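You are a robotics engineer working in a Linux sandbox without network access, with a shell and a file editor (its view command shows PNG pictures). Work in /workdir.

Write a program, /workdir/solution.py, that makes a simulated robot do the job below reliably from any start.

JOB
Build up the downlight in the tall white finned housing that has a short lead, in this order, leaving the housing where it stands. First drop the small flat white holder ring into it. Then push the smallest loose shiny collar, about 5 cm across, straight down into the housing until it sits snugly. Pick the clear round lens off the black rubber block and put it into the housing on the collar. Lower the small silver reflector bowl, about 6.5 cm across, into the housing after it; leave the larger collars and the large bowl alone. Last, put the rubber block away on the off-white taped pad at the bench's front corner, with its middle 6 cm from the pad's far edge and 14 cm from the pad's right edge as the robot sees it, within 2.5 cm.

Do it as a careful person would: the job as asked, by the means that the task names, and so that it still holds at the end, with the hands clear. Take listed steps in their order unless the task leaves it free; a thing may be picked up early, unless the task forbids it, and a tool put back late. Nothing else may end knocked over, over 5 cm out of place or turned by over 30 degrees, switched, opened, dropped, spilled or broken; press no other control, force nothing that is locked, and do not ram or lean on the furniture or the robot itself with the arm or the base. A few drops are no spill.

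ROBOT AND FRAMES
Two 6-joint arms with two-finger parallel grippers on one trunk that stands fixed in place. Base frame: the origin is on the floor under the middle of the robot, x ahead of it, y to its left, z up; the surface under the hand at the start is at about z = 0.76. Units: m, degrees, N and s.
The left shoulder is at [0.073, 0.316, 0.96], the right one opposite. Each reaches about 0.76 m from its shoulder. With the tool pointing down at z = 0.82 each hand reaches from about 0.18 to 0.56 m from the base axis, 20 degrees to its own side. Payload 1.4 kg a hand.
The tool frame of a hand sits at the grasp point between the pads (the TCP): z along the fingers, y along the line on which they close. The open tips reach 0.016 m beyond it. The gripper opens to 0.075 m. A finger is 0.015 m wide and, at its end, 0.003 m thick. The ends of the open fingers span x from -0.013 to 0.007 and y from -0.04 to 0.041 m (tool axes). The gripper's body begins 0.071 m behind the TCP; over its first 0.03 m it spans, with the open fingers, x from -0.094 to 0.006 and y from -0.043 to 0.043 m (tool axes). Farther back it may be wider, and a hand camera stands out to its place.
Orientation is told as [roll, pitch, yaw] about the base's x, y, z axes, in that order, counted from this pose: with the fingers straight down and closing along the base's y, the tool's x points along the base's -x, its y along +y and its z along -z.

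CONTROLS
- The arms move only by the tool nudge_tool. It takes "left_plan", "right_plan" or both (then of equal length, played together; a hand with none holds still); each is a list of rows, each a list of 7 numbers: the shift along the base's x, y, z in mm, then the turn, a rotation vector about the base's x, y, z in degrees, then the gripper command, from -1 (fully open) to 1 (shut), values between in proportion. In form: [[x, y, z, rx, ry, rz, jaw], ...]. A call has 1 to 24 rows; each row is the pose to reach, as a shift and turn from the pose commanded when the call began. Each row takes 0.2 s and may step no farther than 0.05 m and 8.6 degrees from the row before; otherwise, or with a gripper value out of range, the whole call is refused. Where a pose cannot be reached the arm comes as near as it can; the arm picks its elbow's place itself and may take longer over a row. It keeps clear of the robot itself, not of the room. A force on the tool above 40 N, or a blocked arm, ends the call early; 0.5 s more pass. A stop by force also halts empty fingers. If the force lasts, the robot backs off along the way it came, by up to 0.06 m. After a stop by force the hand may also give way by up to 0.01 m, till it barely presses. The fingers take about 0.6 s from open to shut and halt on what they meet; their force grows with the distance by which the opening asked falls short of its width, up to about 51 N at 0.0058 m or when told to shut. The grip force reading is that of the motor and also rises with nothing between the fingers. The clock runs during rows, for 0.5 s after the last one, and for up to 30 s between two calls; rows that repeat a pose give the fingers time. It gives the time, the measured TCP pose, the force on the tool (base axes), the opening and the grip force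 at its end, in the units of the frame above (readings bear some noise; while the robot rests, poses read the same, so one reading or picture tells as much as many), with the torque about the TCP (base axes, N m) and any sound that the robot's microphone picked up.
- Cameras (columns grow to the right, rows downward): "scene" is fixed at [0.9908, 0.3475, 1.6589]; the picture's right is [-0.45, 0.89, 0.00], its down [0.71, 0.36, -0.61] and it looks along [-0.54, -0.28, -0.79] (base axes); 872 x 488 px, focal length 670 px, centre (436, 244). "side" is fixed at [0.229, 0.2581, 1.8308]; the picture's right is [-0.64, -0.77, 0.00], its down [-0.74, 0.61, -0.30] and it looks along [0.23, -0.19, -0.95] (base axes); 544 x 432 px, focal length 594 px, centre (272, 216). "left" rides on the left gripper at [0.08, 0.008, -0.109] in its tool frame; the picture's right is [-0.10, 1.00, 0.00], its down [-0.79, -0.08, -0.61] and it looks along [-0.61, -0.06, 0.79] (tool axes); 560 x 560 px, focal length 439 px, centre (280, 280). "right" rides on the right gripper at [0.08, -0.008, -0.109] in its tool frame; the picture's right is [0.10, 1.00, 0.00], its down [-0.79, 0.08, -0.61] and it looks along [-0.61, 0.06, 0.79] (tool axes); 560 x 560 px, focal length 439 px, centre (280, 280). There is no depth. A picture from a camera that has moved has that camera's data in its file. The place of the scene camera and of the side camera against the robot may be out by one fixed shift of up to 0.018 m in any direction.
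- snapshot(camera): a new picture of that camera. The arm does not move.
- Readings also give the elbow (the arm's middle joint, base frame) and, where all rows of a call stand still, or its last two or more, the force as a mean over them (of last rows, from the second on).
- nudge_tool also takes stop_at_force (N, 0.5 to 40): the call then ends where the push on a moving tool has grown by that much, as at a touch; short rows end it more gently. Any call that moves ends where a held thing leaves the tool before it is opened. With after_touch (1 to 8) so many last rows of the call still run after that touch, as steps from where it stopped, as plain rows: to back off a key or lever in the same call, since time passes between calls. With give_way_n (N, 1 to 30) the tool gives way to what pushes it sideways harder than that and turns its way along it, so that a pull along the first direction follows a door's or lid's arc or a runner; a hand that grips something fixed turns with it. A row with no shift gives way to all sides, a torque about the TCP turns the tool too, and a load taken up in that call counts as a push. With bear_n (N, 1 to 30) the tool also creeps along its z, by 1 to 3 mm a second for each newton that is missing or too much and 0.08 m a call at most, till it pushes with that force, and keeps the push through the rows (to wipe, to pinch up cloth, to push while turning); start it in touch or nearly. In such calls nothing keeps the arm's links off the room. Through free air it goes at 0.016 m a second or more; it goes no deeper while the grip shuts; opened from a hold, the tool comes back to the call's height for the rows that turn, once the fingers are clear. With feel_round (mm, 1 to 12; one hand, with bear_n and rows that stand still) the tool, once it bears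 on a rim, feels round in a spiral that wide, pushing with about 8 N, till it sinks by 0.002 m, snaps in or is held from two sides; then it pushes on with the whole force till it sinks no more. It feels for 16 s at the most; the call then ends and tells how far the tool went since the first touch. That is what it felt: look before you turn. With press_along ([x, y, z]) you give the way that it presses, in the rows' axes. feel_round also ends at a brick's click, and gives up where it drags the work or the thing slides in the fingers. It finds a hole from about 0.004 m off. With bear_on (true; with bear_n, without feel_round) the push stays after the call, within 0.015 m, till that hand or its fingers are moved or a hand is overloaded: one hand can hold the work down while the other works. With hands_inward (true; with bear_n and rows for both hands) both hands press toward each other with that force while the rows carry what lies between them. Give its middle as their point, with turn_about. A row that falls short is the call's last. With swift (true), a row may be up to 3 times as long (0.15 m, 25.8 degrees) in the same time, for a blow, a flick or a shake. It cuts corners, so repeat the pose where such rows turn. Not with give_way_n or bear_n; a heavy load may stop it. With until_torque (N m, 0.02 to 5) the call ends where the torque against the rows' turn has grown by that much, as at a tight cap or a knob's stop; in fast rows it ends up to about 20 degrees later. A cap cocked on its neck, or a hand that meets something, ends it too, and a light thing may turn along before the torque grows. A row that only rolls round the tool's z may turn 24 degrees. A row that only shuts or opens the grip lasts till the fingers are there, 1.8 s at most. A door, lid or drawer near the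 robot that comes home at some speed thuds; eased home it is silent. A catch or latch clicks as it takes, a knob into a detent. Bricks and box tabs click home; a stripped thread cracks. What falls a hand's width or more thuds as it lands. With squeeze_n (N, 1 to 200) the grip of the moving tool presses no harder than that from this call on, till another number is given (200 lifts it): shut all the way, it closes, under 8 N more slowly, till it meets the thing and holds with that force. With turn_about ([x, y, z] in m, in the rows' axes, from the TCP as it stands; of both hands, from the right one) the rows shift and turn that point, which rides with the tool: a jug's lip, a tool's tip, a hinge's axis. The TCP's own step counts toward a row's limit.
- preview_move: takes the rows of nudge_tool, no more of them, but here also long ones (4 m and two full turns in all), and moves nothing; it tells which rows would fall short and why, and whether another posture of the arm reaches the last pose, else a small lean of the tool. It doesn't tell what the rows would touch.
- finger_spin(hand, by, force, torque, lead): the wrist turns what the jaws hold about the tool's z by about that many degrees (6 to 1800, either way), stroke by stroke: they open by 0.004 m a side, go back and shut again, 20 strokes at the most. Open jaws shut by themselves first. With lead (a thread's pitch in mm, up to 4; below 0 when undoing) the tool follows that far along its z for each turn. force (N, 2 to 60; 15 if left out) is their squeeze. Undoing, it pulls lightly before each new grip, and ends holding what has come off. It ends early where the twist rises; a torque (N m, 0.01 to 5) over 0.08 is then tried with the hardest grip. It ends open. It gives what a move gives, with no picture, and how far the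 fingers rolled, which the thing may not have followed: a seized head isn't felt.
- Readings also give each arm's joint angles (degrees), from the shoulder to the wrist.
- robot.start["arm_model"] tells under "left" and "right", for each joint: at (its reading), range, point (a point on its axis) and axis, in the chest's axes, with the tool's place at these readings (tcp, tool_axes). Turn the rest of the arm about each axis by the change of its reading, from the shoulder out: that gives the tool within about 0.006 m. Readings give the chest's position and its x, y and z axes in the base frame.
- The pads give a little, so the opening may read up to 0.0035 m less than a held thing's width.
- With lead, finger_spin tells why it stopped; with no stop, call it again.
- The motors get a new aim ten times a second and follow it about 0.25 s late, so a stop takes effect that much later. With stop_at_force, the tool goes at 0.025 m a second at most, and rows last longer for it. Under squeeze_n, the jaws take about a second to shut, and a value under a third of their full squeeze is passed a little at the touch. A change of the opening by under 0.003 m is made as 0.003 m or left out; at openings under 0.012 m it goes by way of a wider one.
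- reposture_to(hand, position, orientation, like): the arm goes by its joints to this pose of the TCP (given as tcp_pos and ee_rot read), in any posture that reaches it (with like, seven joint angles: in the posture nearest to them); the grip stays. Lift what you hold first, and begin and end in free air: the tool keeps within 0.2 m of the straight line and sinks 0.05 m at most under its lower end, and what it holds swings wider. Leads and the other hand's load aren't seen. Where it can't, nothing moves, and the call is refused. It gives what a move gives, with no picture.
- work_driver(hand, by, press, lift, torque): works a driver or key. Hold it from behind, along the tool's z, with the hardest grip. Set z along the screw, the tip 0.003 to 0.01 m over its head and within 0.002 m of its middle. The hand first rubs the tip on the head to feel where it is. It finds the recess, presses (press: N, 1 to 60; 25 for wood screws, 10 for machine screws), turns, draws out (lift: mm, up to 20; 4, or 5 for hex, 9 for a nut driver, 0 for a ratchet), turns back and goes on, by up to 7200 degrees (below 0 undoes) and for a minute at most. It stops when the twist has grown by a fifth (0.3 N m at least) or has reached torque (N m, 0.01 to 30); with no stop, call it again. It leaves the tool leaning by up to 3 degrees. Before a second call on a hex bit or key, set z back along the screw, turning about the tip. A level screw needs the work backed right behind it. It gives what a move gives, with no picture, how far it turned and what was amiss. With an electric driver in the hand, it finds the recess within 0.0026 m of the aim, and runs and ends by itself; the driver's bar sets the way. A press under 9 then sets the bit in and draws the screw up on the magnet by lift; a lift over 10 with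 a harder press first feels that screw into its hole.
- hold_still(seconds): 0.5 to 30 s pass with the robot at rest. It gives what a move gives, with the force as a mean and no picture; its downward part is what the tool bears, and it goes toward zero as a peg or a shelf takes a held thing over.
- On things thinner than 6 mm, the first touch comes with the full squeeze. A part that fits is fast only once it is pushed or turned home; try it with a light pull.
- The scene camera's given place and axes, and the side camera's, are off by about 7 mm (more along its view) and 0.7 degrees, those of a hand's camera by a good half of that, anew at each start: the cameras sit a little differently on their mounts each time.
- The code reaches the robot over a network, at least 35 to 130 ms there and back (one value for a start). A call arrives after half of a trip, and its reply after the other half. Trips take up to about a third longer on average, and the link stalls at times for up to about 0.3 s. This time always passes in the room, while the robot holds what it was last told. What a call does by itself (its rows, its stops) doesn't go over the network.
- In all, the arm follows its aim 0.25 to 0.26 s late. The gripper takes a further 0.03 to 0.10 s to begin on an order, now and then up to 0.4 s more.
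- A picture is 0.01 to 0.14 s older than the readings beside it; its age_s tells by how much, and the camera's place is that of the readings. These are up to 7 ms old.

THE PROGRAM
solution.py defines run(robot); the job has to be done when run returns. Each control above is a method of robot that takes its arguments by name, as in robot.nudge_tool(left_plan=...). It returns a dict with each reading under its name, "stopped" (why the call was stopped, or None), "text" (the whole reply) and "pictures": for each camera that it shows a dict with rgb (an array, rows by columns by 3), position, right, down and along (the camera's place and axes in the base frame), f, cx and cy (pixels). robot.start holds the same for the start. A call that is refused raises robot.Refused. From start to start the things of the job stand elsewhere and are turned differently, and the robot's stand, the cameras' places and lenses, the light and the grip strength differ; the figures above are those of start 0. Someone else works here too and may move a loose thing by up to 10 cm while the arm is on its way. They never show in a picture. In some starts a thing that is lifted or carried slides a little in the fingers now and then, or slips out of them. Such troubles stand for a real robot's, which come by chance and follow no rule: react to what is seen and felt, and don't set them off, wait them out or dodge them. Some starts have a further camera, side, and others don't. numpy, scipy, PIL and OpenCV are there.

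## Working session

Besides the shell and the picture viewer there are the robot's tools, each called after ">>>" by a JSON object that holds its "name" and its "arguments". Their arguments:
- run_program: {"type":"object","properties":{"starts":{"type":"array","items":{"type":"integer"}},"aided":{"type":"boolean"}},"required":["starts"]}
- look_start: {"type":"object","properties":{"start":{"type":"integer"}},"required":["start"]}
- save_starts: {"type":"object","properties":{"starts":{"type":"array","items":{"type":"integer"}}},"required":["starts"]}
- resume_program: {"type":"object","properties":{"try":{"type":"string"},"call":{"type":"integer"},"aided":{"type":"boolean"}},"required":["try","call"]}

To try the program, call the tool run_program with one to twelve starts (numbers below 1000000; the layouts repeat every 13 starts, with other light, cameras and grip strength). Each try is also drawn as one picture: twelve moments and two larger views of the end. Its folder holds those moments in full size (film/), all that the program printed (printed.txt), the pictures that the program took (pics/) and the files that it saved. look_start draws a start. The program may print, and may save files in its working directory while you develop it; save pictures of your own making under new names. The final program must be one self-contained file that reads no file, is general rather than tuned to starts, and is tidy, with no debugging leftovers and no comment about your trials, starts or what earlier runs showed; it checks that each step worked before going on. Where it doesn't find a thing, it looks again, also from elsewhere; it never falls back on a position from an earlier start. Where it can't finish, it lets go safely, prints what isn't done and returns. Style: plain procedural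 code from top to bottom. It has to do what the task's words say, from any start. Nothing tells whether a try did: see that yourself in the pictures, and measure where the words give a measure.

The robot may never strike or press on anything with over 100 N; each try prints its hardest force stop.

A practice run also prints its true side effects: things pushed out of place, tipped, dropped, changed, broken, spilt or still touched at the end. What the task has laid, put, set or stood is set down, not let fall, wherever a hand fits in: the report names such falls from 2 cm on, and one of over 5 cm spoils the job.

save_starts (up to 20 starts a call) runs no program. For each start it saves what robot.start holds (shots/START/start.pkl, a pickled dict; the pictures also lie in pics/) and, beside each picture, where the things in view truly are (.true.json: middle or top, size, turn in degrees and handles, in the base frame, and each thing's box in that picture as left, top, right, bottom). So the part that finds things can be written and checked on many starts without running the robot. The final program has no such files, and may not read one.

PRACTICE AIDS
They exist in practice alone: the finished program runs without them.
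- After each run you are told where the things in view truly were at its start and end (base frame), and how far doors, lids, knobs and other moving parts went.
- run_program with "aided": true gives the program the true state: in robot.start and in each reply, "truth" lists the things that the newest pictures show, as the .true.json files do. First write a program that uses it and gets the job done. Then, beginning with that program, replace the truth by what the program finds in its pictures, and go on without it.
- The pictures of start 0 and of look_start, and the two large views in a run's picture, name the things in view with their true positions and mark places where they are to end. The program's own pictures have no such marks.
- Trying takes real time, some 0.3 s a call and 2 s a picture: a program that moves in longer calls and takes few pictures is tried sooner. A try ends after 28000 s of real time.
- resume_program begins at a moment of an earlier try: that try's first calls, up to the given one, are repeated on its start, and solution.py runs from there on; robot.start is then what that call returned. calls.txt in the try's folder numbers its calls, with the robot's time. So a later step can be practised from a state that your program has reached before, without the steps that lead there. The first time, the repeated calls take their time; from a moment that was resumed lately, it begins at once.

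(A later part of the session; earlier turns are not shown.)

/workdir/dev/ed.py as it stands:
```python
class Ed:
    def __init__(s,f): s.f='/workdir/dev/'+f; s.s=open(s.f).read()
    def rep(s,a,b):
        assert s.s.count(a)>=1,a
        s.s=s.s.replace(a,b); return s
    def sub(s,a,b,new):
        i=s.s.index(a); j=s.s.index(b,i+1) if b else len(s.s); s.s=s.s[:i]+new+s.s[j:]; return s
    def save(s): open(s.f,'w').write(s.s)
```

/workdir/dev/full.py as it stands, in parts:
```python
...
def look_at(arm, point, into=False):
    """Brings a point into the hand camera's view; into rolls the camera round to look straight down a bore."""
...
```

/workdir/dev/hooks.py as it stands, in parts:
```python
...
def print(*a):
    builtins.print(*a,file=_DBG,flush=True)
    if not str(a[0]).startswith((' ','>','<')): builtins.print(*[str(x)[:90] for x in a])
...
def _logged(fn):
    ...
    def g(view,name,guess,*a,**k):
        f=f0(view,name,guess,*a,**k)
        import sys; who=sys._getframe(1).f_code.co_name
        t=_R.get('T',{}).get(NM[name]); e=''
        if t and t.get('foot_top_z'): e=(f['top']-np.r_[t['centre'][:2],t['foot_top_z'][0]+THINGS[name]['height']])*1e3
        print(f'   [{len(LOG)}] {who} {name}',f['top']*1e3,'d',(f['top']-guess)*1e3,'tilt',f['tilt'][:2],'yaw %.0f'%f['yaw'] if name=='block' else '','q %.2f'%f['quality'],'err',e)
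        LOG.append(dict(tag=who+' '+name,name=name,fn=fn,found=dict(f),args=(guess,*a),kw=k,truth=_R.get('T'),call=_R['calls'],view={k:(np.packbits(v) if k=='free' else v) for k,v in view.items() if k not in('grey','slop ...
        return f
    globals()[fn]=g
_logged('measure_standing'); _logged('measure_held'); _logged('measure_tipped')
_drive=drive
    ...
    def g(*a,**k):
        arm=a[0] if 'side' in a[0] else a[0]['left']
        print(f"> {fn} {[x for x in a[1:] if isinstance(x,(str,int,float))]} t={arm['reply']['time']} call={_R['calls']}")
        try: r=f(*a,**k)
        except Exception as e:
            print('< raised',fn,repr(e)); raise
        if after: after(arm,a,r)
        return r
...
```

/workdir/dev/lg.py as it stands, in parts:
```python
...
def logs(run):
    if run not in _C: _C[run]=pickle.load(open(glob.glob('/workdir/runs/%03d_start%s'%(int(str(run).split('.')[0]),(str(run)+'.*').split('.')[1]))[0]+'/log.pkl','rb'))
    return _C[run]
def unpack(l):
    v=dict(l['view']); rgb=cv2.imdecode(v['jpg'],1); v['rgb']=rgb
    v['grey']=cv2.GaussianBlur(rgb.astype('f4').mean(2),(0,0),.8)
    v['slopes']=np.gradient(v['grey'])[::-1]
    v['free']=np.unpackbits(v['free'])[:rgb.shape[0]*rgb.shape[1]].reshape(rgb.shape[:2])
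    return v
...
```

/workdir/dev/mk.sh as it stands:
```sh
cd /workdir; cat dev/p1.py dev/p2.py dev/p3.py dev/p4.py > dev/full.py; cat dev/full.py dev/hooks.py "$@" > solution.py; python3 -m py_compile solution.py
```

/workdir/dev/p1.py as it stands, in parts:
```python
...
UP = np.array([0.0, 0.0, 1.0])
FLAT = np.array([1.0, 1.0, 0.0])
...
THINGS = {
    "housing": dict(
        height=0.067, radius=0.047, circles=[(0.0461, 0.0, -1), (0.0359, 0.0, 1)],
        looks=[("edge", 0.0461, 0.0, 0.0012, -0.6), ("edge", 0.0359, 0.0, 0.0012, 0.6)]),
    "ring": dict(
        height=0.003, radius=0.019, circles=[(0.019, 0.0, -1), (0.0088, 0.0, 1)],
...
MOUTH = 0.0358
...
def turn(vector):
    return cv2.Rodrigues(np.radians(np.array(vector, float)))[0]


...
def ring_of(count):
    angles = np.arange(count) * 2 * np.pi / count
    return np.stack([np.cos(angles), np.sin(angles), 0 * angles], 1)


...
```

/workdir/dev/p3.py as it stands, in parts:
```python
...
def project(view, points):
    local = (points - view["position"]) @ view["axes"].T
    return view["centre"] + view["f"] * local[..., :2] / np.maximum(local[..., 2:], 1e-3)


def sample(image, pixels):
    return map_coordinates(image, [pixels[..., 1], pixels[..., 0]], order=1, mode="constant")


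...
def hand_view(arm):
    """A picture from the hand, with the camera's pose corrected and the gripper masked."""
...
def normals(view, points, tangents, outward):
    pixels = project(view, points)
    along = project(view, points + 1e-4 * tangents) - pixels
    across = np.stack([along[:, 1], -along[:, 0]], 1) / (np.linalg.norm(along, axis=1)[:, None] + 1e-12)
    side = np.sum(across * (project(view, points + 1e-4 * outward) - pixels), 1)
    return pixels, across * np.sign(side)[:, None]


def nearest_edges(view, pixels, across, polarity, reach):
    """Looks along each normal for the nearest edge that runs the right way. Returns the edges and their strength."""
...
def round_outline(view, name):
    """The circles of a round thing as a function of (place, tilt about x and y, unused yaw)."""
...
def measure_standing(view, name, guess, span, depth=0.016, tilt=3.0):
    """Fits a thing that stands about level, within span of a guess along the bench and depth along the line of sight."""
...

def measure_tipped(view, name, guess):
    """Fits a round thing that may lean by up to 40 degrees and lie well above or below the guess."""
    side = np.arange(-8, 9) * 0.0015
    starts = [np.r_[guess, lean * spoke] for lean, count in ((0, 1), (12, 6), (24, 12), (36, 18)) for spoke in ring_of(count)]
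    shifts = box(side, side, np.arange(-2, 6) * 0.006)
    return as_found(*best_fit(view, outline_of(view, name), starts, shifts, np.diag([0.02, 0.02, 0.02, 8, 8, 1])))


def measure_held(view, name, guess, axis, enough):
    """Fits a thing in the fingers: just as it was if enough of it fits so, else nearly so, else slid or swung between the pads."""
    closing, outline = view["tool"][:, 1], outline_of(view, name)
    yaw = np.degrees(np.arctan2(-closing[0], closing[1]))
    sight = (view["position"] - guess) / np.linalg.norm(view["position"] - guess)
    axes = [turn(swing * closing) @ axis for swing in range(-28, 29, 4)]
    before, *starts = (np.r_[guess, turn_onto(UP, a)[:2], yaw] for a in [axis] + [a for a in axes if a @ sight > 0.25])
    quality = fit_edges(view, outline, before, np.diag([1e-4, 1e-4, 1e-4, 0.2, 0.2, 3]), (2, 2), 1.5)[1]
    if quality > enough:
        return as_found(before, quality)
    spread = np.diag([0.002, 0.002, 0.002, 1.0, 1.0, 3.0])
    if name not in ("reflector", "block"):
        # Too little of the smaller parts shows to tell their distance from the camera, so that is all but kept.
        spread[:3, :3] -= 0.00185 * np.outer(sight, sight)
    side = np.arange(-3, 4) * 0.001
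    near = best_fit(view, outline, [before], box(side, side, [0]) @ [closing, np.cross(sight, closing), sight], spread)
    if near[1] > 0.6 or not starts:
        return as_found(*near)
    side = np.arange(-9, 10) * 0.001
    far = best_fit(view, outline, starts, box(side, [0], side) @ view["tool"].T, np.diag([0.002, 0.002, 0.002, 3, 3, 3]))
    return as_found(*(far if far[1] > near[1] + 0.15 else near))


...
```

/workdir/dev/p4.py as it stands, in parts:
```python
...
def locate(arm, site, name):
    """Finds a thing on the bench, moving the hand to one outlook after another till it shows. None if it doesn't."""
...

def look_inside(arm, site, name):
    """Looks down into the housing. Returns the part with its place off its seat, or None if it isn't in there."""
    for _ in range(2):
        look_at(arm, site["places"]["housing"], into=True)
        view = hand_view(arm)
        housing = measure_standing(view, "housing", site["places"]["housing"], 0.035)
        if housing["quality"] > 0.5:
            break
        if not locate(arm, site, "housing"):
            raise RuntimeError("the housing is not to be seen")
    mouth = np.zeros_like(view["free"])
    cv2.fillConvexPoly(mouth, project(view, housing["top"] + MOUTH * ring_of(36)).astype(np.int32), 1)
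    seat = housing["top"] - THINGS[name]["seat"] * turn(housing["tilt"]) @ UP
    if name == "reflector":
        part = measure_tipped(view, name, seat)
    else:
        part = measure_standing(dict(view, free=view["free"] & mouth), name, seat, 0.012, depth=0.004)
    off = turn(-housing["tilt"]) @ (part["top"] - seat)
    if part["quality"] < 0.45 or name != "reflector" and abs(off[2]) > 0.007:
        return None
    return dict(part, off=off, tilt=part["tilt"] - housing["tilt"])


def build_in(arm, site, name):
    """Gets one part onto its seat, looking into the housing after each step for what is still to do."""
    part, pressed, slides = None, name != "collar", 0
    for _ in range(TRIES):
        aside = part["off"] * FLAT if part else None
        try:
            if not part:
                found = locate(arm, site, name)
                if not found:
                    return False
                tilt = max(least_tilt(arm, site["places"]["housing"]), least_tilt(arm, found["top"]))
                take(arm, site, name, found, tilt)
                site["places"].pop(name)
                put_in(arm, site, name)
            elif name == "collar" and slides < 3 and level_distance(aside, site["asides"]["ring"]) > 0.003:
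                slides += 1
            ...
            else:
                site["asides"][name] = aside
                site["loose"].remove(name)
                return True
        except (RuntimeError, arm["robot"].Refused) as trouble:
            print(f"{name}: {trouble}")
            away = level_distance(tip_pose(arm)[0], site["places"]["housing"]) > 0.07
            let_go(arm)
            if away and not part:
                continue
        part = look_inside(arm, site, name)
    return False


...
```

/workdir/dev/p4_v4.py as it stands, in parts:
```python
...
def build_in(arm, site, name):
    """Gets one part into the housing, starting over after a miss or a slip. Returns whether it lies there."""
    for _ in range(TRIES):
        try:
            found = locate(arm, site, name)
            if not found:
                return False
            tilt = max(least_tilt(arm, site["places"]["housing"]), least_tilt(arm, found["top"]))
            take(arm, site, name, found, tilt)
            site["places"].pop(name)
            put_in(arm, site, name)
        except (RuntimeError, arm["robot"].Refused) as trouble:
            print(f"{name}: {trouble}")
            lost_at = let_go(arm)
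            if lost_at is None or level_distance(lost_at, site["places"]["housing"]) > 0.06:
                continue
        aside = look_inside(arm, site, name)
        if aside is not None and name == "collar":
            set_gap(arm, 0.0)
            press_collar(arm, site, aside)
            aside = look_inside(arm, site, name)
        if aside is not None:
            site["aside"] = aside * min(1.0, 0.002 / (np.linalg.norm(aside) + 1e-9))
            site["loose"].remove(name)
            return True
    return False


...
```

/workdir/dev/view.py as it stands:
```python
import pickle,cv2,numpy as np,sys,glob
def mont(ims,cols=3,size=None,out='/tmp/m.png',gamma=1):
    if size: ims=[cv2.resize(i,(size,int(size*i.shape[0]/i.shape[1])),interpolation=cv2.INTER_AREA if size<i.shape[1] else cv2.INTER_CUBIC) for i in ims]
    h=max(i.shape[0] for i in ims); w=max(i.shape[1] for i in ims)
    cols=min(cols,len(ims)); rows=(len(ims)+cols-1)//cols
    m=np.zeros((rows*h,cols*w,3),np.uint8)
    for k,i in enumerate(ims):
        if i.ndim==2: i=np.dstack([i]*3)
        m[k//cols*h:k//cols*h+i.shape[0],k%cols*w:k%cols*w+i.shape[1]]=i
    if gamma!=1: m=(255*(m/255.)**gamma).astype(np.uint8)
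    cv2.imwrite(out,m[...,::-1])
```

View /tmp/m.png

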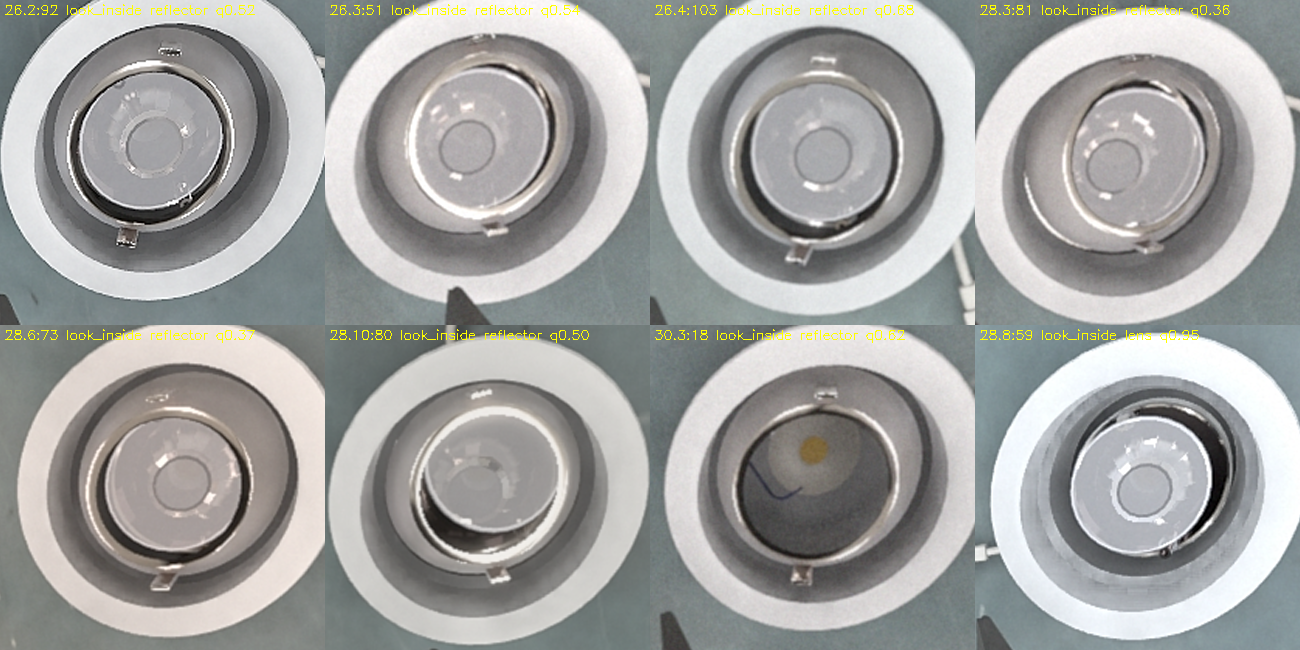

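```bash
cd /workdir/dev; cat > t13.py <<'E'
from lg import *
def per(v,n,f):
    o=round_outline(v,n)(np.r_[f['top'],f['tilt'][:2],0]); px,ac=normals(v,*o[:3]); seen=o[4]&(sample(v['free'],px)>0)
    e,s=nearest_edges(v,px,ac,o[3],2); g=seen&(s>2)&(np.abs(((px-e)*ac).sum(1))<1)
    return ' '.join('%d/%d'%(a.sum(),b.sum()) for a,b in zip(g.reshape(-1,72),seen.reshape(-1,72)))
for run in sys.argv[1:]:
    L=logs(run)
    for i,l in enumerate(L):
        if not l['tag'].startswith('look_inside') or l['name'] not in('lens','reflector'): continue
        h=L[i-1]; v=unpack(l); H=h['found']; s=f"{run}:{i} has {l['name'][:4]}"; n='reflector'
        seat=H['top']-THINGS[n]['seat']*turn(H['tilt'])@UP
        f=measure_standing(v,n,seat,.003,depth=.001,tilt=2.)
        s+=f" q{f['quality']:.2f} {np.round((f['top']-seat)*1e3)} t{np.linalg.norm(f['tilt']-H['tilt']):.0f} "+per(v,n,f)
        # brightness against radius at the level of the reflector's middle
        p=[np.median(sample(v['grey'],q)[sample(v['free'],q)>0]) for r in np.arange(.024,.035,.002) for q in [project(v,H['top']-.02*UP+r*ring_of(72))]]
        if l['name']==n: T=l['truth']; s+=f" true t{T['reflector']['tilt']} z{T['reflector']['centre'][2]}"
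        print(s,np.round(p))
E
python3 t13.py 26.2 26.3 26.4 26.5 26.7 28.3 28.6 28.8 28.9 28.10 30.3 30.7 | sort -k3,3 -s | sed 's/  */ /g'
```

```text
26.2:76 has lens q0.42 [ 1. 1. -1.] t3 34/46 9/62 20/72 44/72 [ 69. 64. 70. 88. 125. 123.]
26.3:39 has lens q0.34 [ 2. -2. -0.] t2 8/23 2/33 34/72 24/72 [104. 64. 67. 82. 123. 123.]
26.4:66 has lens q0.36 [-0. 2. -1.] t3 37/46 10/70 19/72 32/72 [ 64. 71. 82. 94. 123. 128.]
26.5:72 has lens q0.37 [-0. 2. -0.] t2 37/47 13/72 21/72 26/72 [ 76. 69. 82. 95. 137. 141.]
26.7:56 has lens q0.39 [ 1. 1. -1.] t1 39/48 11/72 24/72 30/72 [ 59. 67. 78. 105. 128. 138.]
28.3:69 has lens q0.28 [-0. 2. -1.] t0 29/45 2/49 13/72 22/72 [ 57. 60. 69. 89. 123. 124.]
28.6:56 has lens q0.38 [ 1. 2. -1.] t1 44/46 6/68 18/72 27/72 [ 49. 59. 69. 86. 115. 116.]
28.8:59 has lens q0.38 [-0. -2. 0.] t4 19/39 6/52 42/72 21/72 [ 66. 78. 92. 85. 141. 152.]
28.9:59 has lens q0.34 [-0. 2. 0.] t1 31/49 8/72 21/72 31/72 [ 57. 61. 68. 83. 113. 117.]
28.10:55 has lens q0.30 [1. 2. 1.] t2 16/47 16/72 24/72 19/72 [ 59. 66. 74. 96. 121. 121.]
26.2:92 has refl q0.50 [3. 0. 0.] t3 8/43 21/45 36/72 52/72 true t6 z0.809 [105. 120. 125. 105. 71. 78.]
26.3:51 has refl q0.45 [-3. -4. 0.] t2 3/21 7/35 37/72 42/72 true t15 z0.804 [157. 152. 133. 100. 85. 88.]
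26.4:103 has refl q0.56 [-1. 0. 1.] t2 8/45 10/47 58/72 55/72 true t2 z0.812 [105. 122. 130. 130. 87. 75.]
26.5:97 has refl q0.40 [-0. -1. 0.] t2 5/38 14/52 37/72 37/72 true t2 z0.812 [137. 146. 153. 138. 97. 80.]
26.7:74 has refl q0.41 [ 2. -1. 0.] t3 22/47 15/54 30/72 36/72 true t4 z0.812 [126. 134. 143. 124. 101. 81.]
28.3:81 has refl q0.37 [ 4. 1. -0.] t1 12/34 17/40 28/72 22/72 true t19 z0.803 [160. 142. 131. 111. 92. 93.]
28.6:73 has refl q0.53 [ 0. 1. -0.] t3 0/46 21/58 61/72 51/72 true t1 z0.812 [120. 121. 122. 115. 88. 69.]
28.8:71 has refl q0.46 [ 3. -0. -0.] t2 15/47 19/59 43/72 36/72 true t3 z0.812 [117. 134. 136. 130. 99. 80.]
28.9:85 has refl q0.51 [ 2. -0. 0.] t3 17/46 24/56 47/72 40/72 true t2 z0.812 [ 81. 121. 122. 121. 85. 63.]
28.10:80 has refl q0.52 [-4. -1. -0.] t2 6/29 17/45 45/72 44/72 true t10 z0.804 [151. 140. 119. 95. 76. 77.]
30.3:18 has refl q0.62 [ 1. -0. 0.] t0 6/36 11/41 58/72 61/72 true t2 z0.812 [ 79. 116. 119. 117. 98. 65.]
```

```bash
cd /workdir; cat > /tmp/e.py <<'E'
import sys; sys.path.insert(0,'/workdir/dev')
from ed import Ed
e=Ed('p3.py')
e.sub('def measure_tipped','def measure_held','''def measure_inside(view, housing, name):
    """Fits a part on its seat, as seen through the housing's mouth. Returns how far off the middle it lies, or None."""
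    upright, mouth = turn(housing["tilt"]), np.zeros_like(view["free"])
    cv2.fillConvexPoly(mouth, project(view, housing["top"] + MOUTH * ring_of(36) @ upright.T).astype(np.int32), 1)
    view, seat = dict(view, free=view["free"] & mouth), housing["top"] - THINGS[name]["seat"] * upright @ UP
    if name == "reflector":
        # Its outline is much like the lens's, but its light side covers the dark gap round the collar.
        part = measure_standing(view, name, seat, 0.005, depth=0.001, tilt=2.0)
        bands = (project(view, housing["top"] - 0.02 * UP + radius * ring_of(72)) for radius in (0.027, 0.0335))
        inner, outer = (np.median(sample(view["grey"], band)[sample(view["free"], band) > 0]) for band in bands)
        there = inner > outer
    else:
        part = measure_standing(view, name, seat, 0.012, depth=0.004)
        there = part["quality"] > (0.45 if name == "collar" else 0.7)
    if not there or name == "collar" and measure_inside(view, housing, "ring") is not None:
        return None
    return upright.T @ (part["top"] - seat) * FLAT


''')
e.save()
e=Ed('p4.py')
e.sub('def look_inside','def build_in','''def look_inside(arm, site, name):
    """Looks down into the housing. Returns how far off the middle the part lies there, or None if it doesn't."""
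    for _ in range(2):
        look_at(arm, site["places"]["housing"], into=True)
        view = hand_view(arm)
        housing = measure_standing(view, "housing", site["places"]["housing"], 0.035)
        if housing["quality"] > 0.5:
            return measure_inside(view, housing, name)
        if not locate(arm, site, "housing"):
            break
    raise RuntimeError("the housing is not to be seen")


''')
e.rep('part, pressed, slides = None,','aside, pressed, slides = None,')
e.rep('''        aside = part["off"] * FLAT if part else None
''','')
e.rep('            if not part:\n','            if aside is None:\n')
e.rep('if away and not part:','if away and aside is None:')
e.rep('        part = look_inside(arm, site, name)','        aside = look_inside(arm, site, name)')
e.save()
e=Ed('hooks.py')
e.rep("; _logged('measure_tipped')","")
e.rep("import sys; who=sys._getframe(1).f_code.co_name\n","import sys; who=sys._getframe(1).f_code.co_name.replace('measure_inside','look_inside')\n")
e.save()
E
python3 /tmp/e.py; sh dev/mk.sh; cat > dev/t13.py <<'E'
from lg import *
ORDER=['ring','collar','lens','reflector']; R={}
for run in sys.argv[1:]:
    L=logs(run)
    for i,l in enumerate(L):
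        if not l['tag'].startswith('look_inside') or l['name']=='housing' or L[i-1]['name']!='housing': continue
        h=L[i-1]; v=unpack(h); k=ORDER.index(l['name'])
        for n in ORDER[k:k+2]: R.setdefault((l['name'],n),[]).append(int(measure_inside(v,h['found'],n) is not None))
for k,x in R.items(): print(k,x)
E
cd dev; python3 t13.py 26.2 26.3 26.4 26.5 26.7 28.3 28.6 28.8 28.9 28.10 30.3 30.7
```

```text
('ring', 'ring') [1, 1, 1, 1, 1, 1, 1, 1, 1, 1]
('ring', 'collar') [0, 0, 0, 0, 0, 0, 0, 0, 0, 0]
('collar', 'collar') [1, 1, 1, 1, 1, 1, 1, 1, 1, 1, 1, 1, 1, 1, 1, 1, 1, 1, 1, 1]
('collar', 'lens') [0, 0, 0, 0, 0, 0, 0, 0, 0, 0, 0, 0, 0, 0, 0, 0, 0, 0, 0, 0]
('lens', 'lens') [1, 1, 1, 1, 1, 1, 1, 1, 1, 1]
('lens', 'reflector') [0, 0, 0, 0, 0, 0, 0, 0, 0, 0]
('reflector', 'reflector') [1, 1, 1, 1, 1, 1, 1, 1, 1, 1, 1]
```

>>> {"name": "run_program", "arguments": {"starts": [13,14,25,19,21,23], "aided": true}}

```text
start 13: the program ran to its end; ended at 224 s after 252 calls; force stops 0; side effects: none; picture: runs/031_start13/film.png
truly, at the start (base frame, m): holder ring middle [0.568, 0.358, 0.762], turned 149.0 degrees; downlight housing middle [0.655, 0.204, 0.794], turned -23.0 degrees; reflector collar middle [0.46, 0.14, 0.774], turned -90.0 degrees; first housing mouth top [0.655, 0.204, 0.775], turned -15.0 degrees; lens middle [0.44, 0.24, 0.785], turned -90.0 degrees; reflector middle [0.48, 0.34, 0.776], turned -90.0 degrees; rubber block middle [0.44, 0.24, 0.772], turned -90.0 degrees; taped work pad top [0.434, -0.082, 0.762], turned -90.0 degrees; right driver bit middle [0.425, -0.205, 0.917], turned to -0.0 degrees (shut 0.0, open 360.0); right torque collar middle [0.425, -0.205, 0.971], turned to 60.0 degrees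 (shut 0.0, open 200.0); tape roll middle [0.549, -0.268, 0.786], turned -90.0 degrees; right start lever middle [0.438, -0.226, 1.057], turned to -0.0 degrees (shut 0.0, open 4.0); tissue paper middle [0.364, -0.115, 0.762], its own corners [[0.324, -0.096, 0.762], [0.345, -0.155, 0.762], [0.403, -0.133, 0.762], [0.382, -0.075, 0.762]], 100% lying open; LED test bulb middle [0.467, -0.401, 0.69], turned 0.0 degrees; electric screwdriver middle [0.426, -0.205, 1.085], turned -60.0 degrees; rail light plug middle [0.604, -0.411, 0.701], turned 180.0 degrees
truly, at the end (base frame, m): holder ring middle [0.649, 0.204, 0.777], turned 139.0 degrees; downlight housing middle [0.655, 0.204, 0.794], turned -23.0 degrees; reflector collar middle [0.657, 0.204, 0.792], turned -72.0 degrees; first housing mouth top [0.655, 0.204, 0.775], turned -15.0 degrees; lens middle [0.658, 0.203, 0.807], turned -97.0 degrees; reflector middle [0.658, 0.201, 0.804], turned -107.0 degrees; rubber block middle [0.508, -0.094, 0.774], turned -131.0 degrees; taped work pad top [0.434, -0.082, 0.762], turned -90.0 degrees; right driver bit middle [0.425, -0.205, 0.917], turned to -0.0 degrees (shut 0.0, open 360.0); right torque collar middle [0.425, -0.205, 0.971], turned to 60.0 degrees (shut 0.0, open 200.0); tape roll middle [0.549, -0.268, 0.786], turned -90.0 degrees; right start lever middle [0.438, -0.226, 1.057], turned to -0.0 degrees (shut 0.0, open 4.0); tissue paper middle [0.364, -0.115, 0.762], its own corners [[0.324, -0.096, 0.762], [0.345, -0.155, 0.762], [0.403, -0.133, 0.762], [0.382, -0.075, 0.762]], 100% lying open; LED test bulb middle [0.467, -0.401, 0.69], turned 0.0 degrees; electric screwdriver middle [0.426, -0.205, 1.085], turned -60.0 degrees; rail light plug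 middle [0.604, -0.411, 0.701], turned 180.0 degrees
truly, parts that move: right driver bit turns from 0 (shut) to 360 (open) degrees: -0 at the start, -0 to -0 on the way, -0 at the end; right torque collar turns from 0 (shut) to 200 (open) degrees: 60 at the start, 60 to 60 on the way, 60 at the end; right start lever turns from 0 (shut) to 4 (open) degrees: -0 at the start, -0 to -0 on the way, -0 at the end; first housing left screw turns from 1800 (shut) to 0 (open) degrees: -0 at the start, -0 to -0 on the way, -0 at the end
reflector: the fingers missed the reflector
done
calls 252 pics 79 real 249 s cpu 18

start 14: the program ran to its end; ended at 248 s after 291 calls; force stops 0; side effects: none; picture: runs/031_start14/film.png
truly, at the start (base frame, m): holder ring middle [0.569, 0.35, 0.762], turned 107.0 degrees; downlight housing middle [0.547, 0.088, 0.794], turned -76.0 degrees; reflector collar middle [0.36, 0.04, 0.774], turned -90.0 degrees; first housing mouth top [0.547, 0.088, 0.775], turned -68.0 degrees; lens middle [0.34, 0.14, 0.785], turned -90.0 degrees; reflector middle [0.38, 0.24, 0.776], turned -90.0 degrees; rubber block middle [0.34, 0.14, 0.772], turned -90.0 degrees; taped work pad top [0.334, -0.182, 0.762], turned -90.0 degrees; right torque collar middle [0.325, -0.305, 0.971], turned to 60.0 degrees (shut 0.0, open 200.0); electric screwdriver middle [0.326, -0.305, 1.085], turned -60.0 degrees; right driver bit middle [0.324, -0.305, 0.917], turned to -0.0 degrees (shut 0.0, open 360.0); right start lever middle [0.338, -0.326, 1.057], turned to -0.0 degrees (shut 0.0, open 4.0); tissue paper middle [0.264, -0.215, 0.762], its own corners [[0.224, -0.196, 0.762], [0.245, -0.255, 0.762], [0.303, -0.233, 0.762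], [0.282, -0.175, 0.762]], 100% lying open; tissue paper middle [0.31, 0.356, 0.762], its own corners [[0.301, 0.353, 0.764], [0.306, 0.347, 0.76], [0.319, 0.358, 0.76], [0.313, 0.365, 0.76]], 100% lying open; small downlight housing middle [0.491, -0.169, 0.783], turned -90.0 degrees; large reflector collar middle [0.368, 0.702, 0.78], turned -22.0 degrees
truly, at the end (base frame, m): holder ring middle [0.545, 0.083, 0.777], turned 74.0 degrees; downlight housing middle [0.547, 0.088, 0.794], turned -76.0 degrees; reflector collar middle [0.549, 0.089, 0.792], turned -70.0 degrees; first housing mouth top [0.547, 0.088, 0.775], turned -68.0 degrees; lens middle [0.544, 0.088, 0.808], turned -114.0 degrees; reflector middle [0.547, 0.088, 0.812], turned -101.0 degrees; rubber block middle [0.402, -0.201, 0.774], turned -146.0 degrees; taped work pad top [0.334, -0.182, 0.762], turned -90.0 degrees; electric screwdriver middle [0.326, -0.305, 1.085], turned -60.0 degrees; right start lever middle [0.338, -0.326, 1.057], turned to -0.0 degrees (shut 0.0, open 4.0); right torque collar middle [0.325, -0.305, 0.971], turned to 60.0 degrees (shut 0.0, open 200.0); right driver bit middle [0.324, -0.305, 0.917], turned to -0.0 degrees (shut 0.0, open 360.0); tissue paper middle [0.264, -0.215, 0.762], its own corners [[0.224, -0.196, 0.762], [0.245, -0.255, 0.762], [0.303, -0.233, 0.762], [0.282, -0.175, 0.762]], 100% lying open; tissue paper middle [0.31, 0.356, 0.762], its own corners [[0.301, 0.353, 0.764], [0.306, 0.347, 0.76], [0.319, 0.358, 0.76], [0.313, 0.365, 0.76]], 100% lying open; small downlight housing middle [0.491, -0.169, 0.783], turned -90.0 degrees; tape roll middle [0.449, -0.369, 0.786], turned -90.0 degrees
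truly, parts that move: right torque collar turns from 0 (shut) to 200 (open) degrees: 60 at the start, 60 to 60 on the way, 60 at the end; right driver bit turns from 0 (shut) to 360 (open) degrees: -0 at the start, -0 to -0 on the way, -0 at the end; right start lever turns from 0 (shut) to 4 (open) degrees: -0 at the start, -0 to -0 on the way, -0 at the end
done
calls 291 pics 80 real 275 s cpu 17

start 25: the program ran to its end; ended at 246 s after 284 calls; force stops 0; side effects: none; picture: runs/031_start25/film.png
truly, at the start (base frame, m): holder ring middle [0.437, 0.376, 0.762], turned 149.0 degrees; downlight housing middle [0.575, 0.148, 0.794], turned 71.0 degrees; reflector collar middle [0.41, 0.09, 0.774], turned -90.0 degrees; first housing mouth top [0.575, 0.148, 0.775], turned 79.0 degrees; reflector middle [0.43, 0.29, 0.776], turned -90.0 degrees; rubber block middle [0.39, 0.19, 0.772], turned -90.0 degrees; taped work pad top [0.384, -0.132, 0.762], turned -90.0 degrees; right driver bit middle [0.375, -0.255, 0.917], turned to -0.0 degrees (shut 0.0, open 360.0); right torque collar middle [0.375, -0.255, 0.971], turned to 60.0 degrees (shut 0.0, open 200.0); tape roll middle [0.499, -0.318, 0.786], turned -90.0 degrees; LED test bulb middle [0.417, -0.451, 0.69], turned 0.0 degrees; right start lever middle [0.388, -0.276, 1.057], turned to -0.0 degrees (shut 0.0, open 4.0); rail light plug middle [0.554, -0.461, 0.701], turned 180.0 degrees; electric screwdriver middle [0.376, -0.255, 1.085], turned -60.0 degrees; tissue paper middle [0.314, -0.165, 0.762], its own corners [[0.274, -0.146, 0.762], [0.295, -0.205, 0.762], [0.353, -0.183, 0.762], [0.332, -0.125, 0.762]], 100% lying open; test lamp switch middle [0.61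, -0.469, 0.703], turned to -11.0 degrees (shut -11.0, open 11.0)
truly, at the end (base frame, m): holder ring middle [0.574, 0.148, 0.778], turned 127.0 degrees; downlight housing middle [0.574, 0.148, 0.794], turned 70.0 degrees; reflector collar middle [0.573, 0.149, 0.79], turned -76.0 degrees; first housing mouth top [0.574, 0.148, 0.775], turned 78.0 degrees; lens middle [0.571, 0.148, 0.805], turned -104.0 degrees; reflector middle [0.575, 0.149, 0.811], turned -104.0 degrees; rubber block middle [0.45, -0.144, 0.774], turned -135.0 degrees; taped work pad top [0.384, -0.132, 0.762], turned -90.0 degrees; right driver bit middle [0.375, -0.255, 0.917], turned to -0.0 degrees (shut 0.0, open 360.0); right torque collar middle [0.375, -0.255, 0.971], turned to 60.0 degrees (shut 0.0, open 200.0); tape roll middle [0.499, -0.318, 0.786], turned -90.0 degrees; LED test bulb middle [0.417, -0.451, 0.69], turned 0.0 degrees; right start lever middle [0.388, -0.276, 1.057], turned to -0.0 degrees (shut 0.0, open 4.0); rail light plug middle [0.554, -0.461, 0.701], turned 180.0 degrees; electric screwdriver middle [0.376, -0.255, 1.085], turned -60.0 degrees; tissue paper middle [0.314, -0.165, 0.762], its own corners [[0.274, -0.146, 0.762], [0.295, -0.205, 0.762], [0.353, -0.183, 0.762], [0.332, -0.125, 0.762]], 100% lying open
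truly, parts that move: right driver bit turns from 0 (shut) to 360 (open) degrees: -0 at the start, -0 to -0 on the way, -0 at the end; right torque collar turns from 0 (shut) to 200 (open) degrees: 60 at the start, 60 to 60 on the way, 60 at the end; right start lever turns from 0 (shut) to 4 (open) degrees: -0 at the start, -0 to -0 on the way, -0 at the end; test lamp switch turns from -11 (shut) to 11 (open) degrees: -11 at the start, -11 to -11 on the way, -11 at the end; screwdriver mains switch turns from -11 (shut) to 11 (open) degrees: 11 at the start, 11 to 11 on the way, 11 at the end
ring: stopped (left hand): the held thing left the tool; the commanded pose is now the mea
ring: stopped (left hand): the held thing left the tool; the commanded pose is now the mea
ring: the fingers missed the ring
done
calls 284 pics 91 real 270 s cpu 23

start 19: the program ran to its end; ended at 205 s after 246 calls; force stops 0; side effects: none; picture: runs/031_start19/film.png
truly, at the start (base frame, m): holder ring middle [0.515, 0.127, 0.762], turned 3.0 degrees; downlight housing middle [0.593, 0.011, 0.794], turned -10.0 degrees; reflector collar middle [0.41, -0.06, 0.774], turned -90.0 degrees; first housing mouth top [0.593, 0.011, 0.775], turned -2.0 degrees; lens middle [0.39, 0.04, 0.785], turned -90.0 degrees; reflector middle [0.43, 0.14, 0.776], turned -90.0 degrees; rubber block middle [0.39, 0.04, 0.772], turned -90.0 degrees; taped work pad top [0.384, -0.282, 0.762], turned -90.0 degrees; right torque collar middle [0.375, -0.405, 0.971], turned to 60.0 degrees (shut 0.0, open 200.0); electric screwdriver middle [0.376, -0.405, 1.085], turned -60.0 degrees; right driver bit middle [0.374, -0.405, 0.917], turned to -0.0 degrees (shut 0.0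, open 360.0); right start lever middle [0.388, -0.426, 1.057], turned to -0.0 degrees (shut 0.0, open 4.0); tissue paper middle [0.313, -0.315, 0.762], its own corners [[0.274, -0.296, 0.762], [0.295, -0.355, 0.762], [0.353, -0.333, 0.762], [0.332, -0.275, 0.762]], 100% lying open; large reflector collar middle [0.418, 0.602, 0.78], turned -22.0 degrees; tissue paper middle [0.36, 0.256, 0.762], its own corners [[0.351, 0.253, 0.764], [0.356, 0.247, 0.76], [0.369, 0.258, 0.76], [0.363, 0.265, 0.76]], 100% lying open; small downlight housing middle [0.541, -0.269, 0.783], turned -90.0 degrees
truly, at the end (base frame, m): holder ring middle [0.591, 0.012, 0.778], turned -24.0 degrees; downlight housing middle [0.592, 0.011, 0.794], turned -11.0 degrees; reflector collar middle [0.592, 0.013, 0.79], turned -75.0 degrees; first housing mouth top [0.592, 0.011, 0.775], turned -3.0 degrees; lens middle [0.592, 0.01, 0.805], turned -122.0 degrees; reflector middle [0.593, 0.011, 0.812], turned -89.0 degrees; rubber block middle [0.456, -0.304, 0.774], turned -91.0 degrees; taped work pad top [0.384, -0.282, 0.762], turned -90.0 degrees; electric screwdriver middle [0.376, -0.405, 1.085], turned -60.0 degrees; right torque collar middle [0.375, -0.405, 0.971], turned to 60.0 degrees (shut 0.0, open 200.0); right start lever middle [0.388, -0.426, 1.057], turned to -0.0 degrees (shut 0.0, open 4.0); right driver bit middle [0.374, -0.405, 0.917], turned to -0.0 degrees (shut 0.0, open 360.0); tissue paper middle [0.36, 0.256, 0.762], its own corners [[0.351, 0.253, 0.764], [0.356, 0.247, 0.76], [0.369, 0.258, 0.76], [0.363, 0.265, 0.76]], 100% lying open; tissue paper middle [0.313, -0.315, 0.762], its own corners [[0.274, -0.296, 0.762], [0.295, -0.355, 0.762], [0.353, -0.333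, 0.762], [0.332, -0.275, 0.762]], 100% lying open; large reflector collar middle [0.418, 0.602, 0.78], turned -22.0 degrees
truly, parts that move: right torque collar turns from 0 (shut) to 200 (open) degrees: 60 at the start, 60 to 60 on the way, 60 at the end; right driver bit turns from 0 (shut) to 360 (open) degrees: -0 at the start, -0 to -0 on the way, -0 at the end; right start lever turns from 0 (shut) to 4 (open) degrees: -0 at the start, -0 to -0 on the way, -0 at the end; first housing left screw turns from 1800 (shut) to 0 (open) degrees: -0 at the start, -0 to -0 on the way, -0 at the end
reflector: the reflector is not to be seen under the hand
done
calls 246 pics 84 real 234 s cpu 17

start 21: the program ran to its end; ended at 214 s after 239 calls; force stops 0; side effects: none; picture: runs/031_start21/film.png
truly, at the start (base frame, m): holder ring middle [0.593, 0.202, 0.762], turned 20.0 degrees; downlight housing middle [0.572, 0.058, 0.794], turned 121.0 degrees; reflector collar middle [0.41, -0.01, 0.774], turned -90.0 degrees; first housing mouth top [0.572, 0.058, 0.775], turned 129.0 degrees; lens middle [0.39, 0.09, 0.785], turned -90.0 degrees; reflector middle [0.43, 0.19, 0.776], turned -90.0 degrees; rubber block middle [0.39, 0.09, 0.772], turned -90.0 degrees; taped work pad top [0.384, -0.232, 0.762], turned -90.0 degrees; right torque collar middle [0.375, -0.355, 0.971], turned to 60.0 degrees (shut 0.0, open 200.0); electric screwdriver middle [0.376, -0.355, 1.085], turned -60.0 degrees; tissue paper middle [0.36, 0.306, 0.762], its own corners [[0.351, 0.303, 0.764], [0.356, 0.297, 0.76], [0.369, 0.309, 0.76], [0.363, 0.315, 0.76]], 100% lying open; right driver bit middle [0.375, -0.355, 0.917], turned to -0.0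 degrees (shut 0.0, open 360.0); right start lever middle [0.388, -0.376, 1.057], turned to -0.0 degrees (shut 0.0, open 4.0); tissue paper middle [0.314, -0.265, 0.762], its own corners [[0.274, -0.246, 0.762], [0.295, -0.305, 0.762], [0.353, -0.283, 0.762], [0.332, -0.225, 0.762]], 100% lying open; small downlight housing middle [0.541, -0.219, 0.783], turned -90.0 degrees; downlight lead middle [0.616, 0.081, 0.764]
truly, at the end (base frame, m): holder ring middle [0.573, 0.058, 0.778], turned 5.0 degrees; downlight housing middle [0.572, 0.058, 0.794], turned 121.0 degrees; reflector collar middle [0.574, 0.058, 0.79], turned -73.0 degrees; first housing mouth top [0.572, 0.058, 0.775], turned 129.0 degrees; lens middle [0.57, 0.059, 0.805], turned -117.0 degrees; reflector middle [0.572, 0.058, 0.812], turned -101.0 degrees; rubber block middle [0.455, -0.249, 0.774], turned -84.0 degrees; taped work pad top [0.384, -0.232, 0.762], turned -90.0 degrees; electric screwdriver middle [0.376, -0.355, 1.085], turned -60.0 degrees; right start lever middle [0.388, -0.376, 1.057], turned to -0.0 degrees (shut 0.0, open 4.0); right torque collar middle [0.375, -0.355, 0.971], turned to 60.0 degrees (shut 0.0, open 200.0); right driver bit middle [0.375, -0.355, 0.917], turned to -0.0 degrees (shut 0.0, open 360.0); tissue paper middle [0.314, -0.265, 0.762], its own corners [[0.274, -0.246, 0.762], [0.295, -0.305, 0.762], [0.353, -0.283, 0.762], [0.332, -0.225, 0.762]], 100% lying open; tissue paper middle [0.36, 0.306, 0.762], its own corners [[0.351, 0.303, 0.764], [0.356, 0.297, 0.76], [0.369, 0.309, 0.76], [0.363, 0.315, 0.76]], 100% lying open
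truly, parts that move: right torque collar turns from 0 (shut) to 200 (open) degrees: 60 at the start, 60 to 60 on the way, 60 at the end; right driver bit turns from 0 (shut) to 360 (open) degrees: -0 at the start, -0 to -0 on the way, -0 at the end; right start lever turns from 0 (shut) to 4 (open) degrees: -0 at the start, -0 to -0 on the way, -0 at the end
reflector: the reflector is not to be seen under the hand
done
calls 239 pics 82 real 243 s cpu 18

start 23: the program ran to its end; ended at 194 s after 220 calls; force stops 0; side effects: none; picture: runs/031_start23/film.png
truly, at the start (base frame, m): holder ring middle [0.58, 0.275, 0.762], turned 167.0 degrees; downlight housing middle [0.516, 0.05, 0.794], turned 4.0 degrees; reflector collar middle [0.41, -0.01, 0.774], turned -90.0 degrees; first housing mouth top [0.516, 0.05, 0.775], turned 12.0 degrees; lens middle [0.39, 0.09, 0.785], turned -90.0 degrees; reflector middle [0.43, 0.19, 0.776], turned -90.0 degrees; rubber block middle [0.39, 0.09, 0.772], turned -90.0 degrees; taped work pad top [0.384, -0.232, 0.762], turned -90.0 degrees; right torque collar middle [0.375, -0.355, 0.971], turned to 60.0 degrees (shut 0.0, open 200.0); electric screwdriver middle [0.376, -0.355, 1.085], turned -60.0 degrees; right driver bit middle [0.375, -0.355, 0.917], turned to -0.0 degrees (shut 0.0, open 360.0); tissue paper middle [0.314, -0.265, 0.762], its own corners [[0.274, -0.246, 0.762], [0.295, -0.305, 0.762], [0.353, -0.283, 0.762], [0.332, -0.225, 0.762]], 100% lying open; right start lever middle [0.388, -0.376, 1.057], turned to -0.0 degrees (shut 0.0, open 4.0); tissue paper middle [0.36, 0.306, 0.762], its own corners [[0.351, 0.303, 0.764], [0.356, 0.297, 0.76], [0.369, 0.309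, 0.76], [0.363, 0.315, 0.76]], 100% lying open; large reflector collar middle [0.418, 0.652, 0.78], turned -22.0 degrees; lead connector middle [0.502, -0.036, 0.763], turned -27.0 degrees
truly, at the end (base frame, m): holder ring middle [0.515, 0.05, 0.778], turned 140.0 degrees; downlight housing middle [0.515, 0.05, 0.794], turned 3.0 degrees; reflector collar middle [0.516, 0.051, 0.79], turned -78.0 degrees; first housing mouth top [0.515, 0.05, 0.775], turned 11.0 degrees; lens middle [0.513, 0.052, 0.805], turned -117.0 degrees; reflector middle [0.515, 0.05, 0.812], turned -101.0 degrees; rubber block middle [0.457, -0.253, 0.774], turned -85.0 degrees; taped work pad top [0.384, -0.232, 0.762], turned -90.0 degrees; electric screwdriver middle [0.376, -0.355, 1.085], turned -60.0 degrees; right start lever middle [0.388, -0.376, 1.057], turned to -0.0 degrees (shut 0.0, open 4.0); right torque collar middle [0.375, -0.355, 0.971], turned to 60.0 degrees (shut 0.0, open 200.0); right driver bit middle [0.375, -0.355, 0.917], turned to -0.0 degrees (shut 0.0, open 360.0); tissue paper middle [0.314, -0.265, 0.762], its own corners [[0.274, -0.246, 0.762], [0.295, -0.305, 0.762], [0.353, -0.283, 0.762], [0.332, -0.225, 0.762]], 100% lying open; tissue paper middle [0.36, 0.306, 0.762], its own corners [[0.351, 0.303, 0.764], [0.356, 0.297, 0.76], [0.369, 0.309, 0.76], [0.363, 0.315, 0.76]], 100% lying open
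truly, parts that move: right torque collar turns from 0 (shut) to 200 (open) degrees: 60 at the start, 60 to 60 on the way, 60 at the end; right driver bit turns from 0 (shut) to 360 (open) degrees: -0 at the start, -0 to -0 on the way, -0 at the end; right start lever turns from 0 (shut) to 4 (open) degrees: -0 at the start, -0 to -0 on the way, -0 at the end; first housing left screw turns from 1800 (shut) to 0 (open) degrees: -0 at the start, -0 to -0 on the way, -0 at the end
done
calls 220 pics 70 real 212 s cpu 16
```

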